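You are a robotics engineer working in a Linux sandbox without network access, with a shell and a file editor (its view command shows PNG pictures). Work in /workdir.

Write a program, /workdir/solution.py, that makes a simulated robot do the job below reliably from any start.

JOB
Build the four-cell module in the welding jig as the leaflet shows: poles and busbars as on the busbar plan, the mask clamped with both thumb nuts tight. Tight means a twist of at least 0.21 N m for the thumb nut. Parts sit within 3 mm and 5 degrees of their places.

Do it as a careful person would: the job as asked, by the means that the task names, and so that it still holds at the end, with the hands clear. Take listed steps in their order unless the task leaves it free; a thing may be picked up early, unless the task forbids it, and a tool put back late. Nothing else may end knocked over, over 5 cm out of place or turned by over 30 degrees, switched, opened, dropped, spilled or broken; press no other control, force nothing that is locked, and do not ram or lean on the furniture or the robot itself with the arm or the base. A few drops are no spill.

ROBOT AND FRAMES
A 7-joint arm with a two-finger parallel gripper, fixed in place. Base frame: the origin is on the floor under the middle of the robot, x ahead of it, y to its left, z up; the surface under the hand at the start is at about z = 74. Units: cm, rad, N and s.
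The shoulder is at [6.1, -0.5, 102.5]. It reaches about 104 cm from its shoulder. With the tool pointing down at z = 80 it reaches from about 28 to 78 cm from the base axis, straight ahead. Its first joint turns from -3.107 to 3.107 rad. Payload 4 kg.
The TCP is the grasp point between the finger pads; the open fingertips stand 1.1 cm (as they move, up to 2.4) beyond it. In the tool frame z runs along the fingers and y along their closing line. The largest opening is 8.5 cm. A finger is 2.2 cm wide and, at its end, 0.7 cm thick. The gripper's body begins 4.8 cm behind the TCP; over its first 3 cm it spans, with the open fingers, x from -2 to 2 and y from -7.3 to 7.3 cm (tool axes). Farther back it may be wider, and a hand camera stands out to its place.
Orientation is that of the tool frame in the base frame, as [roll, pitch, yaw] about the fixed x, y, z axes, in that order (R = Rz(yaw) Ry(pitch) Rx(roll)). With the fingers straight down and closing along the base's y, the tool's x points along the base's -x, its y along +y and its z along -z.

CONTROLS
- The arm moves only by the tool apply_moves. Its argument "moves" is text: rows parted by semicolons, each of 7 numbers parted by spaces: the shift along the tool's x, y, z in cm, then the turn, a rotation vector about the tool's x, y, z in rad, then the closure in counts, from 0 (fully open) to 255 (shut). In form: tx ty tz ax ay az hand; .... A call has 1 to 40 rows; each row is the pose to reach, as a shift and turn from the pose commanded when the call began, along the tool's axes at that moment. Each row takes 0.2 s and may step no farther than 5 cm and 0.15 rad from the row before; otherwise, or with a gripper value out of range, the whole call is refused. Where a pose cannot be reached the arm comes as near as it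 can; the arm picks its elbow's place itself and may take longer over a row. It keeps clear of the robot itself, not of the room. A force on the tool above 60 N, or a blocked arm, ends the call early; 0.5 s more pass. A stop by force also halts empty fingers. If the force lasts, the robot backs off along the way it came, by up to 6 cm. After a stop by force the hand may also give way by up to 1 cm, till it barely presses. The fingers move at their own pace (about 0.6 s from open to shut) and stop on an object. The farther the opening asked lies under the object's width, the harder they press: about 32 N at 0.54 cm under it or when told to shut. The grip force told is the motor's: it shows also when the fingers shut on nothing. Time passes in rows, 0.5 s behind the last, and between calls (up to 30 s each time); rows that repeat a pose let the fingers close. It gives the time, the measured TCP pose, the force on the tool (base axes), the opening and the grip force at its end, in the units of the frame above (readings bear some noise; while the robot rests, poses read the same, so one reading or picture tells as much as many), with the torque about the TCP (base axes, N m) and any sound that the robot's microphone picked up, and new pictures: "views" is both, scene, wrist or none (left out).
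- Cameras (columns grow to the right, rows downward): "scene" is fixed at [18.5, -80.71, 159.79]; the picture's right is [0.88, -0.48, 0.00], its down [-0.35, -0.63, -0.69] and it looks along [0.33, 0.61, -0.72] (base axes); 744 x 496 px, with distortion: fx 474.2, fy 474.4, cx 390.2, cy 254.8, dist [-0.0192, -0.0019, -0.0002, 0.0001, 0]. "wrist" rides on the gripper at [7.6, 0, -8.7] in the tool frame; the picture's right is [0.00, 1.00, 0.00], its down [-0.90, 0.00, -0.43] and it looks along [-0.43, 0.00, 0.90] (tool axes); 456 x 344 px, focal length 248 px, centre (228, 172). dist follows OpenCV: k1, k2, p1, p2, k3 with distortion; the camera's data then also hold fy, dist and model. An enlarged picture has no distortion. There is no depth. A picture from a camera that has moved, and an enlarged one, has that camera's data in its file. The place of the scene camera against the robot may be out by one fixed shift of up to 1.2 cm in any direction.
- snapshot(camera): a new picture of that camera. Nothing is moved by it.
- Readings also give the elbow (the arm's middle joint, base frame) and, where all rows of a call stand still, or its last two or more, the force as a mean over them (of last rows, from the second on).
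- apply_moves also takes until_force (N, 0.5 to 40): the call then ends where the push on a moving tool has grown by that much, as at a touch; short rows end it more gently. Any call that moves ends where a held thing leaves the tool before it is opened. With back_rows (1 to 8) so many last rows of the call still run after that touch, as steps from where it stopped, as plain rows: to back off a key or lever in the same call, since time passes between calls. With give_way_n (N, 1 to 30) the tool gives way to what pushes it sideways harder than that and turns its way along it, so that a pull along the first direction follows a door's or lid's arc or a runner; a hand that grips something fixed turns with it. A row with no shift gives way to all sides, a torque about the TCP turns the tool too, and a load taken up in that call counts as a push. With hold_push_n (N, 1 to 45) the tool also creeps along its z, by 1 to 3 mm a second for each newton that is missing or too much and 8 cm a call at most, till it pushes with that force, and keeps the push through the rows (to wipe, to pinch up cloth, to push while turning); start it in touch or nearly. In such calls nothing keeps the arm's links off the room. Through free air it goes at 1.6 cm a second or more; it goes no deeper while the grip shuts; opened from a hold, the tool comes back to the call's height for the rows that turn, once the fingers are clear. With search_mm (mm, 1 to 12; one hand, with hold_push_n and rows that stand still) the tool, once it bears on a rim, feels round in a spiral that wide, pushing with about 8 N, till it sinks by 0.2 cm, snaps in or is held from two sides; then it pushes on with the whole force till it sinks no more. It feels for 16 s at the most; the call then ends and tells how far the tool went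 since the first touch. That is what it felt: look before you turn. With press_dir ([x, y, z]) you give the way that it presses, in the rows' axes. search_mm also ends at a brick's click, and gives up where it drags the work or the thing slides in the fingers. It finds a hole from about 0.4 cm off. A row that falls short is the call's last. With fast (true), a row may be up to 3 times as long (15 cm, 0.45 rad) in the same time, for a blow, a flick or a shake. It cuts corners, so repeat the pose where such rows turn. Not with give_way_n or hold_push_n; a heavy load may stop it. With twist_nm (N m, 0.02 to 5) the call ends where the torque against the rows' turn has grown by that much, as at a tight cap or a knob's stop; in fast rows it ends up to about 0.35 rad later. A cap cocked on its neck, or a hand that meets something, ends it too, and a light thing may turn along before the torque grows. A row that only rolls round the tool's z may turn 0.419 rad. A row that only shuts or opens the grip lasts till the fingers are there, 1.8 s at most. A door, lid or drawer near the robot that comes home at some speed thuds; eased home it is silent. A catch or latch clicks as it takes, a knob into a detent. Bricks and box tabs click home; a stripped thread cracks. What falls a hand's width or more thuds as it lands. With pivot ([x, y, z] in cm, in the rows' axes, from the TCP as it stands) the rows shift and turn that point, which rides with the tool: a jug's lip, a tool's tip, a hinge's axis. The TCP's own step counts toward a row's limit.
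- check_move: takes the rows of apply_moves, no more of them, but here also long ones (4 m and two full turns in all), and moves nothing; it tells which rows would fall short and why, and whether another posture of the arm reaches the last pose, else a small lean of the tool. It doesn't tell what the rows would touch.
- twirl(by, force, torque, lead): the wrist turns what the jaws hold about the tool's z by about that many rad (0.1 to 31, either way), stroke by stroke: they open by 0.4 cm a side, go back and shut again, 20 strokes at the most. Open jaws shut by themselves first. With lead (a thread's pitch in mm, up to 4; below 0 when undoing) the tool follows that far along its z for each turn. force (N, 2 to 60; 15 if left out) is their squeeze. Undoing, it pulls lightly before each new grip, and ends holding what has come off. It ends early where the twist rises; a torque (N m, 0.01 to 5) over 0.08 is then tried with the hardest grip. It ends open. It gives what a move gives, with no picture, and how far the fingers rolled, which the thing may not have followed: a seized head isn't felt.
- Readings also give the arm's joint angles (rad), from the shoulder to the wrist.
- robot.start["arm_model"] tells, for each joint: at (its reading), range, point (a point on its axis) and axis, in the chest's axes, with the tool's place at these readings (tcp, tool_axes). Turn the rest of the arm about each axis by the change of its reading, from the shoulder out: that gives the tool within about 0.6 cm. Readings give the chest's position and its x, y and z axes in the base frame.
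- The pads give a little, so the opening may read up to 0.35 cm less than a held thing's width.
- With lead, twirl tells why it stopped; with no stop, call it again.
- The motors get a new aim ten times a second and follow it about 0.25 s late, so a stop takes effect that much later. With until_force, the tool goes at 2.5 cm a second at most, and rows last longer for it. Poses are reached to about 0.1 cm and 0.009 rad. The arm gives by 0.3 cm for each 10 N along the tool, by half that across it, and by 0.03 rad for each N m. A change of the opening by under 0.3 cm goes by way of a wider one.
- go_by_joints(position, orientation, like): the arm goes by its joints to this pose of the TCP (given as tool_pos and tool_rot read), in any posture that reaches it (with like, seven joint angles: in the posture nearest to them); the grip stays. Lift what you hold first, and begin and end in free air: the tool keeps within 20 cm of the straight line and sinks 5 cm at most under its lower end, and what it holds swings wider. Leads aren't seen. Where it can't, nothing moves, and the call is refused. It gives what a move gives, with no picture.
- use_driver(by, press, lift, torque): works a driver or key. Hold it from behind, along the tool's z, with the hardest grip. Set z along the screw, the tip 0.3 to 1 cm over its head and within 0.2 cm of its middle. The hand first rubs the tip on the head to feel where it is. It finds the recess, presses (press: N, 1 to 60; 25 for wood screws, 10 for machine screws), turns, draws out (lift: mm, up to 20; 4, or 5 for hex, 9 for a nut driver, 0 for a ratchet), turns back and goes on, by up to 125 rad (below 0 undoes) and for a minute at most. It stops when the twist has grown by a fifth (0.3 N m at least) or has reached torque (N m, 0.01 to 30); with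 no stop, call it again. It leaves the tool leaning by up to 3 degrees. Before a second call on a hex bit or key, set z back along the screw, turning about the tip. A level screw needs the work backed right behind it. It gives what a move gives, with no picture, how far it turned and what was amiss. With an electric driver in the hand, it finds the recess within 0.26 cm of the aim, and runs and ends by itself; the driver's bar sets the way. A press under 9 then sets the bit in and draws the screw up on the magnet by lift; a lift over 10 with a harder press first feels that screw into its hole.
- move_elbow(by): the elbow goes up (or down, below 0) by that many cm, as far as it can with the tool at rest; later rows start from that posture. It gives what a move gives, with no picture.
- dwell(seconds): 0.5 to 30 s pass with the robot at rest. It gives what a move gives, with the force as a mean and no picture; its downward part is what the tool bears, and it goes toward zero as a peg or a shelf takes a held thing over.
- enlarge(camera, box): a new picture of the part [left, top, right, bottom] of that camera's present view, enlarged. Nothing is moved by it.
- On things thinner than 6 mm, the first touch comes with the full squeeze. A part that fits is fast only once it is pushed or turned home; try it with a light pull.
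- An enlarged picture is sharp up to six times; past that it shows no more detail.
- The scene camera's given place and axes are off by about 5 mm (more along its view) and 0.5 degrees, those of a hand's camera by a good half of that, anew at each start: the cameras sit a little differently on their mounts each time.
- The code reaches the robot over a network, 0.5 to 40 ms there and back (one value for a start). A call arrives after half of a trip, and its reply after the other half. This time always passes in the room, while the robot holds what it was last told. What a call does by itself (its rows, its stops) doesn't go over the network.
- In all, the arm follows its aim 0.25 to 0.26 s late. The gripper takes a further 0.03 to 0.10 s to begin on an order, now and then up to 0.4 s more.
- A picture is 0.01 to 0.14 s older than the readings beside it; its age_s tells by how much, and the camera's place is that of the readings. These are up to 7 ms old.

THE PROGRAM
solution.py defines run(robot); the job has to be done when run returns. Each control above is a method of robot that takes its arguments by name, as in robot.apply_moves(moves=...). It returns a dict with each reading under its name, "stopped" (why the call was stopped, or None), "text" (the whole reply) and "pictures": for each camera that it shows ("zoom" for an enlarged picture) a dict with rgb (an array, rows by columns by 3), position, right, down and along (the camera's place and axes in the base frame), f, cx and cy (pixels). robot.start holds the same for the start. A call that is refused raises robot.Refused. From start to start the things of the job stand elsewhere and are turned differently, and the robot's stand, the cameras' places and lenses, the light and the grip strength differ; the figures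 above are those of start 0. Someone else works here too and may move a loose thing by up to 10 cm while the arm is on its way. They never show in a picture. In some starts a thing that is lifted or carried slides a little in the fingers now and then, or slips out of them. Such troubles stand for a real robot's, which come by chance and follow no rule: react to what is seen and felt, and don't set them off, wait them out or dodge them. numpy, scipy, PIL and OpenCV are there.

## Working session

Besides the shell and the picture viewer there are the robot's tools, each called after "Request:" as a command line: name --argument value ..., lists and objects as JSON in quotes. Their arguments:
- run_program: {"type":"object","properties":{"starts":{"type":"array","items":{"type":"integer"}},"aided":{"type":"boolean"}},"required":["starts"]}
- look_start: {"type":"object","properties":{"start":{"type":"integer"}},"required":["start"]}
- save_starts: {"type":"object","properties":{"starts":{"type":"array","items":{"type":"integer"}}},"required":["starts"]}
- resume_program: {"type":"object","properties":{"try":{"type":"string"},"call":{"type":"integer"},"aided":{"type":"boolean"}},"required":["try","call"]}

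Start 0 reads:
t: 0.0
tool_pos: [45.71, -13.54, 107.45]
tool_rot: [-3.141, 0.0, -3.14]
ft_force: [0.0, -0.8, 0.6]
moment: [-0.02, 0.01, -0.02]
width: 8.52
grasp_force: 0.1
joint angles: [0.094, 0.279, 0.581, 1.477, -0.154, 1.431, -2.651]
elbow: [17.96, 0.78, 142.65]
chest position: [-0.01, 0.02, 102.48]
chest axes: [[1.0, 0.0004, 0.0], [-0.0004, 1.0, 0.0], [0.0, 0.0, 1.0]]
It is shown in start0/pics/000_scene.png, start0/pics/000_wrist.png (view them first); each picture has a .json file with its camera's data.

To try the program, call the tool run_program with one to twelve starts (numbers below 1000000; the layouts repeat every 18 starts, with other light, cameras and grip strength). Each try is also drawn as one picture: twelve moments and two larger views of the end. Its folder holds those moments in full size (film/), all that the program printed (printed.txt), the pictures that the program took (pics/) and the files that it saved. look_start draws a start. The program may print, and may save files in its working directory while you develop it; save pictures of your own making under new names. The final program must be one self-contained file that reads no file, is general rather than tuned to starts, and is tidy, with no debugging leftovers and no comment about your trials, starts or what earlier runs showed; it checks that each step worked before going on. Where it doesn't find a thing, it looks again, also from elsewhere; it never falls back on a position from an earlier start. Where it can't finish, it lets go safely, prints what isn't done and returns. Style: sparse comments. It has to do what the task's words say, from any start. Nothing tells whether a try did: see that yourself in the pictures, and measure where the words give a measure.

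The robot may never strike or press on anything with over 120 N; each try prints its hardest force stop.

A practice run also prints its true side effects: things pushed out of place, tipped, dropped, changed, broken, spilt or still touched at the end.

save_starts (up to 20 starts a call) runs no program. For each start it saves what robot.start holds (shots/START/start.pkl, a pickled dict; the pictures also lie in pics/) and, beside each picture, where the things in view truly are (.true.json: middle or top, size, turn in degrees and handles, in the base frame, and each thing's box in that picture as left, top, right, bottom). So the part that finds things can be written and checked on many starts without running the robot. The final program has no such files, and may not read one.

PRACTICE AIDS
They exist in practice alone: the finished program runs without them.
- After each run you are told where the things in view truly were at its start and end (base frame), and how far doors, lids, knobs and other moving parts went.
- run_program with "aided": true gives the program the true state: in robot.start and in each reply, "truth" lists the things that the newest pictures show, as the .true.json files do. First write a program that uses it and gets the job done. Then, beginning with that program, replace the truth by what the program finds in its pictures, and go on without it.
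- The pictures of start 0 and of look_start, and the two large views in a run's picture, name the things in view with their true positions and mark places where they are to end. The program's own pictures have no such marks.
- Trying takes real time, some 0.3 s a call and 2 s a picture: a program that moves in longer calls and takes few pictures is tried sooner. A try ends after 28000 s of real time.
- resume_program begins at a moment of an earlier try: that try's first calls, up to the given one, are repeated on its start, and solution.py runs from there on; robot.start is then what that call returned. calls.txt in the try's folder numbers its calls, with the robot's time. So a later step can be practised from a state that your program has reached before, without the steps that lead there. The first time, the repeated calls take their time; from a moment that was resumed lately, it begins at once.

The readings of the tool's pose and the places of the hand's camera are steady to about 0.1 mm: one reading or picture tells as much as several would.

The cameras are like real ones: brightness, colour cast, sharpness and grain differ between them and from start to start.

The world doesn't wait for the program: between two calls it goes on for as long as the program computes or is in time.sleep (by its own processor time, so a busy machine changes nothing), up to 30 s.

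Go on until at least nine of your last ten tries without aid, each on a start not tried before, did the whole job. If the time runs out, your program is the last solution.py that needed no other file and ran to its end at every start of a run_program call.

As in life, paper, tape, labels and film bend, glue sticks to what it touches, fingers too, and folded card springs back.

```bash
cd /workdir; ls -laR . | head -50; cat start0/pics/*.json; nproc; python3 -V
```

```text
.:
total 16
drwxr-xr-x  4 agent agent 4096 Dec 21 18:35 .
drwxr-xr-x 22 root  root  4096 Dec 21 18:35 ..
drwxr-xr-x  2 agent agent 4096 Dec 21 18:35 pics
drwxr-xr-x  3 agent agent 4096 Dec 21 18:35 start0

./pics:
total 8
drwxr-xr-x 2 agent agent 4096 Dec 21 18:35 .
drwxr-xr-x 4 agent agent 4096 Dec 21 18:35 ..

./start0:
total 12
drwxr-xr-x 3 agent agent 4096 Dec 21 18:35 .
drwxr-xr-x 4 agent agent 4096 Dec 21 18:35 ..
drwxr-xr-x 2 agent agent 4096 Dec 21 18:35 pics

./start0/pics:
total 732
drwxr-xr-x 2 agent agent   4096 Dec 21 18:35 .
drwxr-xr-x 3 agent agent   4096 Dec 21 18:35 ..
-rw-r--r-- 1 agent agent    273 Jan  1  1970 000_scene.json
-rw-r--r-- 1 agent agent 507326 Jan  1  1970 000_scene.png
-rw-r--r-- 1 agent agent    195 Jan  1  1970 000_wrist.json
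-rw-r--r-- 1 agent agent 221190 Jan  1  1970 000_wrist.png
{"position": [18.5, -80.71, 159.79], "right": [0.8767, -0.481, 0.0], "down": [-0.347, -0.6326, -0.6924], "along": [0.333, 0.6071, -0.7215], "f": 474.2, "cx": 390.2, "cy": 254.8, "fy": 474.4, "dist": [-0.0192, -0.0019, -0.0002, 0.0001, 0], "model": "radial", "age_s": 0.078}{"position": [38.1, -13.54, 116.08], "right": [-0.0026, 1.0, -0.0013], "down": [0.9023, 0.0029, 0.4311], "along": [0.4311, -0.0001, -0.9023], "f": 248.1, "cx": 228.0, "cy": 172.0, "age_s": 0.054}2
Python 3.13.15
```

View /workdir/start0/pics/000_scene.png

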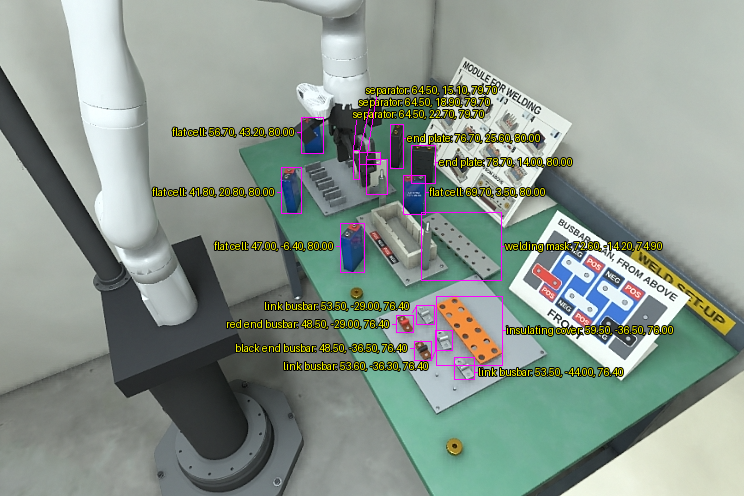

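View /workdir/start0/pics/000_wrist.png

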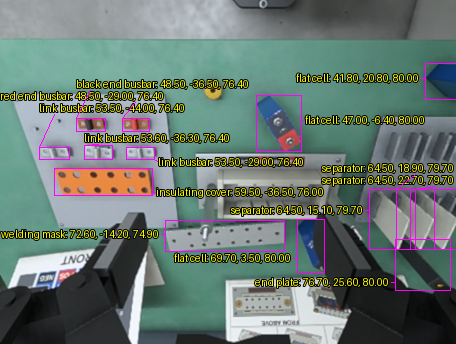

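Request:
save_starts --starts '[0,1,2,3,4,5,6,7,8,9,10,11,12,13,14,15,16,17]'

```text
shots/0: start.pkl, pics/000_scene.true.json, pics/000_wrist.true.json
shots/1: start.pkl, pics/000_scene.true.json, pics/000_wrist.true.json
shots/2: start.pkl, pics/000_scene.true.json, pics/000_wrist.true.json
shots/3: start.pkl, pics/000_scene.true.json, pics/000_wrist.true.json
shots/4: start.pkl, pics/000_scene.true.json, pics/000_wrist.true.json
shots/5: start.pkl, pics/000_scene.true.json, pics/000_wrist.true.json
shots/6: start.pkl, pics/000_scene.true.json, pics/000_wrist.true.json
shots/7: start.pkl, pics/000_scene.true.json, pics/000_wrist.true.json
shots/8: start.pkl, pics/000_scene.true.json, pics/000_wrist.true.json
shots/9: start.pkl, pics/000_scene.true.json, pics/000_wrist.true.json
shots/10: start.pkl, pics/000_scene.true.json, pics/000_wrist.true.json
shots/11: start.pkl, pics/000_scene.true.json, pics/000_wrist.true.json
shots/12: start.pkl, pics/000_scene.true.json, pics/000_wrist.true.json
shots/13: start.pkl, pics/000_scene.true.json, pics/000_wrist.true.json
shots/14: start.pkl, pics/000_scene.true.json, pics/000_wrist.true.json
shots/15: start.pkl, pics/000_scene.true.json, pics/000_wrist.true.json
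shots/16: start.pkl, pics/000_scene.true.json, pics/000_wrist.true.json
shots/17: start.pkl, pics/000_scene.true.json, pics/000_wrist.true.json
```

```bash
cd /workdir; ls -R shots | head -30; cat shots/0/pics/*.true.json; free -g; python3 -c "import cv2,scipy,numpy;print(cv2.__version__,scipy.__version__,numpy.__version__)"; pip list 2>/dev/null
```

```text
shots:
0
1
10
11
12
13
14
15
16
17
2
3
4
5
6
7
8
9

shots/0:
pics
start.pkl

shots/0/pics:
000_scene.json
000_scene.png
000_scene.true.json
000_wrist.json
000_wrist.png
{"time_s": 0.0, "things": [{"name": "flat cell", "centre": [41.8, 20.8, 80.0], "size": [2.7, 5.4, 12.0], "yaw": 146.0, "tilt": 0, "foot_top_z": [74.0, 86.0], "box": [281, 167, 301, 213]}, {"name": "flat cell", "centre": [69.7, 3.5, 80.0], "size": [2.7, 5.4, 12.0], "yaw": -121.0, "tilt": 0, "foot_top_z": [74.0, 86.0], "box": [403, 175, 425, 214]}, {"name": "flat cell", "centre": [56.7, 43.2, 80.0], "size": [2.7, 5.4, 12.0], "yaw": -114.0, "tilt": 0, "foot_top_z": [74.0, 86.0], "box": [301, 117, 323, 153]}, {"name": "flat cell", "centre": [47.0, -6.4, 80.0], "size": [2.7, 5.4, 12.0], "yaw": 125.0, "tilt": 0, "foot_top_z": [74.0, 86.0], "box": [340, 223, 364, 272]}, {"name": "end plate", "centre": [76.7, 25.6, 80.0], "size": [2.4, 6.2, 12.0], "yaw": -41.0, "tilt": 0, "foot_top_z": [74.0, 86.0], "box": [390, 124, 403, 168]}, {"name": "end plate", "centre": [78.7, 14.0, 80.0], "size": [2.4, 6.2, 12.0], "yaw": 51.0, "tilt": 0, "foot_top_z": [74.0, 86.0], "box": [411, 145, 435, 183]}, {"name": "separator", "centre": [64.5, 22.7, 79.7], "size": [0.3, 6.2, 9.8], "yaw": -90.0, "tilt": 2, "foot_top_z": [74.8, 84.6], "box": [353, 150, 359, 179]}, {"name": "separator", "centre": [64.5, 18.9, 79.7], "size": [0.3, 6.2, 9.8], "yaw": -90.0, "tilt": 2, "foot_top_z":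 [74.8, 84.6], "box": [359, 152, 380, 164]}, {"name": "separator", "centre": [64.5, 15.1, 79.7], "size": [0.3, 6.2, 9.8], "yaw": -90.0, "tilt": 2, "foot_top_z": [74.8, 84.6], "box": [366, 159, 387, 194]}, {"name": "insulating cover", "centre": [59.5, -36.5, 76.0], "size": [16.8, 5.4, 0.4], "yaw": -90.0, "tilt": 0, "foot_top_z": [75.8, 76.2], "box": [436, 296, 502, 365]}, {"name": "link busbar", "centre": [53.5, -29.0, 76.4], "size": [4.7, 1.8, 1.2], "yaw": -90.0, "tilt": 0, "foot_top_z": [75.8, 76.9], "box": [416, 305, 434, 324]}, {"name": "link busbar", "centre": [53.6, -36.3, 76.4], "size": [4.7, 1.8, 1.2], "yaw": -99.0, "tilt": 0, "foot_top_z": [75.8, 76.9], "box": [435, 330, 452, 350]}, {"name": "link busbar", "centre": [53.5, -44.0, 76.4], "size": [4.7, 1.8, 1.2], "yaw": -90.0, "tilt": 0, "foot_top_z": [75.8, 76.9], "box": [454, 357, 474, 379]}, {"name": "red end busbar", "centre": [48.5, -29.0, 76.4], "size": [4.2, 1.8, 1.2], "yaw": -90.0, "tilt": 0, "foot_top_z": [75.8, 76.9], "box": [396, 315, 413, 332]}, {"name": "black end busbar", "centre": [48.5, -36.5, 76.4], "size": [4.2, 1.8, 1.2], "yaw": -90.0, "tilt": 0, "foot_top_z": [75.8, 76.9], "box": [414, 341, 431, 360]}, {"name": "welding mask", "centre": [72.6, -14.2, 74.9], "size": [24.4, 5.4, 1.9], "yaw": -84.0, "tilt": 0, "foot_top_z": [74.0, 75.9], "box": [421, 212, 501, 280]}]}{"time_s": 0.0, "things": [{"name": "flat cell", "centre": [41.8, 20.8, 80.0], "size": [2.7, 5.4, 12.0], "yaw": 146.0, "tilt": 0, "foot_top_z": [74.0, 86.0], "box": [425, 63, 456, 99]}, {"name": "flat cell", "centre": [69.7, 3.5, 80.0], "size": [2.7, 5.4, 12.0], "yaw": -121.0, "tilt": 0, "foot_top_z": [74.0, 86.0], "box": [297, 219, 324, 272]}, {"name": "flat cell", "centre": [56.7, 43.2, 80.0], "size": [2.7, 5.4, 12.0], "yaw": -114.0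, "tilt": 0, "foot_top_z": [74.0, 86.0]}, {"name": "flat cell", "centre": [47.0, -6.4, 80.0], "size": [2.7, 5.4, 12.0], "yaw": 125.0, "tilt": 0, "foot_top_z": [74.0, 86.0], "box": [256, 95, 301, 151]}, {"name": "end plate", "centre": [76.7, 25.6, 80.0], "size": [2.4, 6.2, 12.0], "yaw": -41.0, "tilt": 0, "foot_top_z": [74.0, 86.0], "box": [395, 239, 450, 290]}, {"name": "end plate", "centre": [78.7, 14.0, 80.0], "size": [2.4, 6.2, 12.0], "yaw": 51.0, "tilt": 0, "foot_top_z": [74.0, 86.0]}, {"name": "separator", "centre": [64.5, 22.7, 79.7], "size": [0.3, 6.2, 9.8], "yaw": -90.0, "tilt": 2, "foot_top_z": [74.8, 84.6], "box": [415, 189, 456, 249]}, {"name": "separator", "centre": [64.5, 18.9, 79.7], "size": [0.3, 6.2, 9.8], "yaw": -90.0, "tilt": 2, "foot_top_z": [74.8, 84.6], "box": [396, 189, 434, 249]}, {"name": "separator", "centre": [64.5, 15.1, 79.7], "size": [0.3, 6.2, 9.8], "yaw": -90.0, "tilt": 2, "foot_top_z": [74.8, 84.6], "box": [369, 189, 410, 249]}, {"name": "insulating cover", "centre": [59.5, -36.5, 76.0], "size": [16.8, 5.4, 0.4], "yaw": -90.0, "tilt": 0, "foot_top_z": [75.8, 76.2], "box": [54, 168, 152, 195]}, {"name": "link busbar", "centre": [53.5, -29.0, 76.4], "size": [4.7, 1.8, 1.2], "yaw": -90.0, "tilt": 0, "foot_top_z": [75.8, 76.9], "box": [126, 147, 154, 159]}, {"name": "link busbar", "centre": [53.6, -36.3, 76.4], "size": [4.7, 1.8, 1.2], "yaw": -99.0, "tilt": 0, "foot_top_z": [75.8, 76.9], "box": [84, 145, 112, 159]}, {"name": "link busbar", "centre": [53.5, -44.0, 76.4], "size": [4.7, 1.8, 1.2], "yaw": -90.0, "tilt": 0, "foot_top_z": [75.8, 76.9], "box": [39, 147, 69, 159]}, {"name": "red end busbar", "centre": [48.5, -29.0, 76.4], "size": [4.2, 1.8, 1.2], "yaw": -90.0, "tilt": 0, "foot_top_z": [75.8, 76.9], "box": [122, 118, 149, 131]}, {"name":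 "black end busbar", "centre": [48.5, -36.5, 76.4], "size": [4.2, 1.8, 1.2], "yaw": -90.0, "tilt": 0, "foot_top_z": [75.8, 76.9], "box": [76, 118, 105, 131]}, {"name": "welding mask", "centre": [72.6, -14.2, 74.9], "size": [24.4, 5.4, 1.9], "yaw": -84.0, "tilt": 0, "foot_top_z": [74.0, 75.9], "box": [165, 220, 284, 251]}]}               total        used        free      shared  buff/cache   available
Mem:               3           0           3           0           0           3
Swap:              0           0           0
4.12.0 1.16.1 2.3.5
```

```bash
cd /workdir; python3 -c "
import pickle,numpy as np
s=pickle.load(open('shots/0/start.pkl','rb'))
for k,v in s.items():
    if k=='pictures':
        for c,p in v.items(): print(c,{a:(b.shape if hasattr(b,'shape') and a=='rgb' else b) for a,b in p.items()})
    else: print(k,v)
from PIL import Image
ims=[Image.open(f'shots/{i}/pics/000_scene.png') for i in range(18)]
for j in range(3):
    M=Image.new('RGB',(744*2,496*3))
    for i in range(6): M.paste(ims[j*6+i],((i%2)*744,(i//2)*496))
    M.save(f'/tmp/m{j}.png')
"
cat > solution.py <<'E'
from PIL import Image
def run(robot):
    for i,b in enumerate([[420,50,580,240],[440,60,520,140],[490,80,570,160],[430,110,510,190],[470,140,550,220],[500,200,700,390],[360,195,510,295],[380,280,550,410],[270,110,440,220]]):
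        r=robot.enlarge(camera='scene',box=b)
        print(r['text'], r['pictures']['zoom']['rgb'].shape)
E
```

```text
stopped None
text t: 0.0
tool_pos: [45.71, -13.54, 107.45]
tool_rot: [-3.141, 0.0, -3.14]
ft_force: [0.0, -0.8, 0.6]
moment: [-0.02, 0.01, -0.02]
width: 8.52
grasp_force: 0.1
joint angles: [0.094, 0.279, 0.581, 1.477, -0.154, 1.431, -2.651]
elbow: [17.96, 0.78, 142.65]
chest position: [-0.01, 0.02, 102.48]
chest axes: [[1.0, 0.0004, 0.0], [-0.0004, 1.0, 0.0], [0.0, 0.0, 1.0]]
t 0.0
tool_pos [45.71, -13.54, 107.45]
tool_rot [-3.141, 0.0, -3.14]
ft_force [0.0, -0.8, 0.6]
moment [-0.02, 0.01, -0.02]
width 8.52
grasp_force 0.1
joint angles [0.094, 0.279, 0.581, 1.477, -0.154, 1.431, -2.651]
elbow [17.96, 0.78, 142.65]
chest position [-0.01, 0.02, 102.48]
chest axes [[1.0, 0.0004, 0.0], [-0.0004, 1.0, 0.0], [0.0, 0.0, 1.0]]
scene {'position': array([ 18.5 , -80.71, 159.79]), 'right': array([ 0.8767, -0.481 ,  0.    ]), 'down': array([-0.347 , -0.6326, -0.6924]), 'along': array([ 0.333 ,  0.6071, -0.7215]), 'f': 474.2, 'cx': 390.2, 'cy': 254.8, 'fy': 474.4, 'dist': array([-0.0192, -0.0019, -0.0002,  0.0001,  0.    ]), 'model': 'radial', 'age_s': 0.078, 'rgb': (496, 744, 3)}
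wrist {'position': array([ 38.1 , -13.54, 116.08]), 'right': array([-0.0026,  1.    , -0.0013]), 'down': array([0.9023, 0.0029, 0.4311]), 'along': array([ 4.311e-01, -1.000e-04, -9.023e-01]), 'f': 248.1, 'cx': 228.0, 'cy': 172.0, 'age_s': 0.054, 'rgb': (344, 456, 3)}
arm_model {'at': [0.09512, 0.27873, 0.58119, 1.4769, -0.15307, 1.43152, -2.65133], 'range': [[-3.05433, 3.05433], [-2.19911, 2.19911], [-3.05433, 3.05433], [0.03491, 2.53073], [-3.05433, 3.05433], [-2.04204, 2.04204], [-3.05433, 3.05433]], 'point': [[6.0, 0.0, -12.84], [6.05, -0.53, 0.0], [11.87, -0.62, 20.23], [17.92, 0.49, 40.36], [36.42, -8.65, 37.37], [45.69, -13.57, 35.9], [45.7, -13.56, 19.15]], 'axis': [[0.0, 0.0, 1.0], [-0.0949, 0.9955, 0.0], [-0.2739, -0.0261, -0.9614], [0.4461, 0.8822, -0.1511], [-0.874, 0.4657, 0.1388], [0.4703, 0.8825, 0.0], [0.0, 0.0, 1.0]], 'slides': [False, False, False, False, False, False, False], 'tcp': [45.7, -13.56, 4.95], 'tool_axes': [[-1.0, -0.0006, 0.0], [-0.0006, 1.0, 0.0], [0.0, 0.0, -1.0]]}
```

Request:
run_program --starts '[0]'

```text
start 0: the program ran to its end; ended at 1 s after 9 calls; force stops 0; side effects: none; picture: runs/002_start0/film.png
truly, at the start (base frame, cm): flat cell middle [41.8, 20.8, 80.0], turned 146.0 degrees; flat cell middle [69.7, 3.5, 80.0], turned -121.0 degrees; flat cell middle [56.7, 43.2, 80.0], turned -114.0 degrees; flat cell middle [47.0, -6.4, 80.0], turned 125.0 degrees; end plate middle [76.7, 25.6, 80.0], turned -41.0 degrees; end plate middle [78.7, 14.0, 80.0], turned 51.0 degrees; separator middle [64.5, 22.7, 79.7], turned -90.0 degrees; separator middle [64.5, 18.9, 79.7], turned -90.0 degrees; separator middle [64.5, 15.1, 79.7], turned -90.0 degrees; insulating cover middle [59.5, -36.5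, 76.0], turned -90.0 degrees; link busbar middle [53.5, -29.0, 76.4], turned -90.0 degrees; link busbar middle [53.6, -36.3, 76.4], turned -99.0 degrees; link busbar middle [53.5, -44.0, 76.4], turned -90.0 degrees; red end busbar middle [48.5, -29.0, 76.4], turned -90.0 degrees; black end busbar middle [48.5, -36.5, 76.4], turned -90.0 degrees; welding mask middle [72.6, -14.2, 74.9], turned -84.0 degrees
truly, at the end (base frame, cm): flat cell middle [41.8, 20.8, 80.0], turned 146.0 degrees; flat cell middle [69.7, 3.5, 80.0], turned -121.0 degrees; flat cell middle [56.7, 43.2, 80.0], turned -114.0 degrees; flat cell middle [47.0, -6.4, 80.0], turned 125.0 degrees; end plate middle [76.7, 25.6, 80.0], turned -41.0 degrees; end plate middle [78.7, 14.0, 80.0], turned 51.0 degrees; separator middle [64.5, 22.7, 79.7], turned -90.0 degrees; separator middle [64.5, 18.9, 79.7], turned -90.0 degrees; separator middle [64.5, 15.1, 79.7], turned -90.0 degrees; insulating cover middle [59.5, -36.5, 76.0], turned -90.0 degrees; link busbar middle [53.5, -29.0, 76.4], turned -90.0 degrees; link busbar middle [53.6, -36.3, 76.4], turned -99.0 degrees; link busbar middle [53.5, -44.0, 76.4], turned -90.0 degrees; red end busbar middle [48.5, -29.0, 76.4], turned -90.0 degrees; black end busbar middle [48.5, -36.5, 76.4], turned -90.0 degrees; welding mask middle [72.6, -14.2, 74.9], turned -84.0 degrees
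2.62 times; it has an f, cx and cy of its own (500, 744, 3)
6.19 times; it has an f, cx and cy of its own (500, 744, 3)
6.19 times; it has an f, cx and cy of its own (500, 744, 3)
6.23 times; it has an f, cx and cy of its own (500, 744, 3)
6.23 times; it has an f, cx and cy of its own (500, 744, 3)
2.61 times; it has an f, cx and cy of its own (500, 744, 3)
4.96 times; it has an f, cx and cy of its own (500, 744, 3)
3.83 times; it has an f, cx and cy of its own (500, 744, 3)
4.37 times; it has an f, cx and cy of its own (500, 744, 3)
```

```bash
cd /workdir; ls -R runs; cat runs/002_start0/calls.txt
```

```text
runs:
002_start0

runs/002_start0:
calls.txt
film
film.png
pics
printed.txt
solution.py

runs/002_start0/film:
00_0s.png
01_0s.png
02_0s.png
03_0s.png
04_0s.png
05_0s.png
06_1s.png
07_1s.png
08_1s.png
09_1s.png
10_1s.png
11_1s.png

runs/002_start0/pics:
000_scene.json
000_scene.png
000_wrist.json
000_wrist.png
001_zoom.json
001_zoom.png
002_zoom.json
002_zoom.png
003_zoom.json
003_zoom.png
004_zoom.json
004_zoom.png
005_zoom.json
005_zoom.png
006_zoom.json
006_zoom.png
007_zoom.json
007_zoom.png
008_zoom.json
008_zoom.png
009_zoom.json
009_zoom.png
1 0.1 s enlarge
2 0.1 s enlarge
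3 0.2 s enlarge
4 0.2 s enlarge
5 0.3 s enlarge
6 0.4 s enlarge
7 0.4 s enlarge
8 0.5 s enlarge
9 0.5 s enlarge
```

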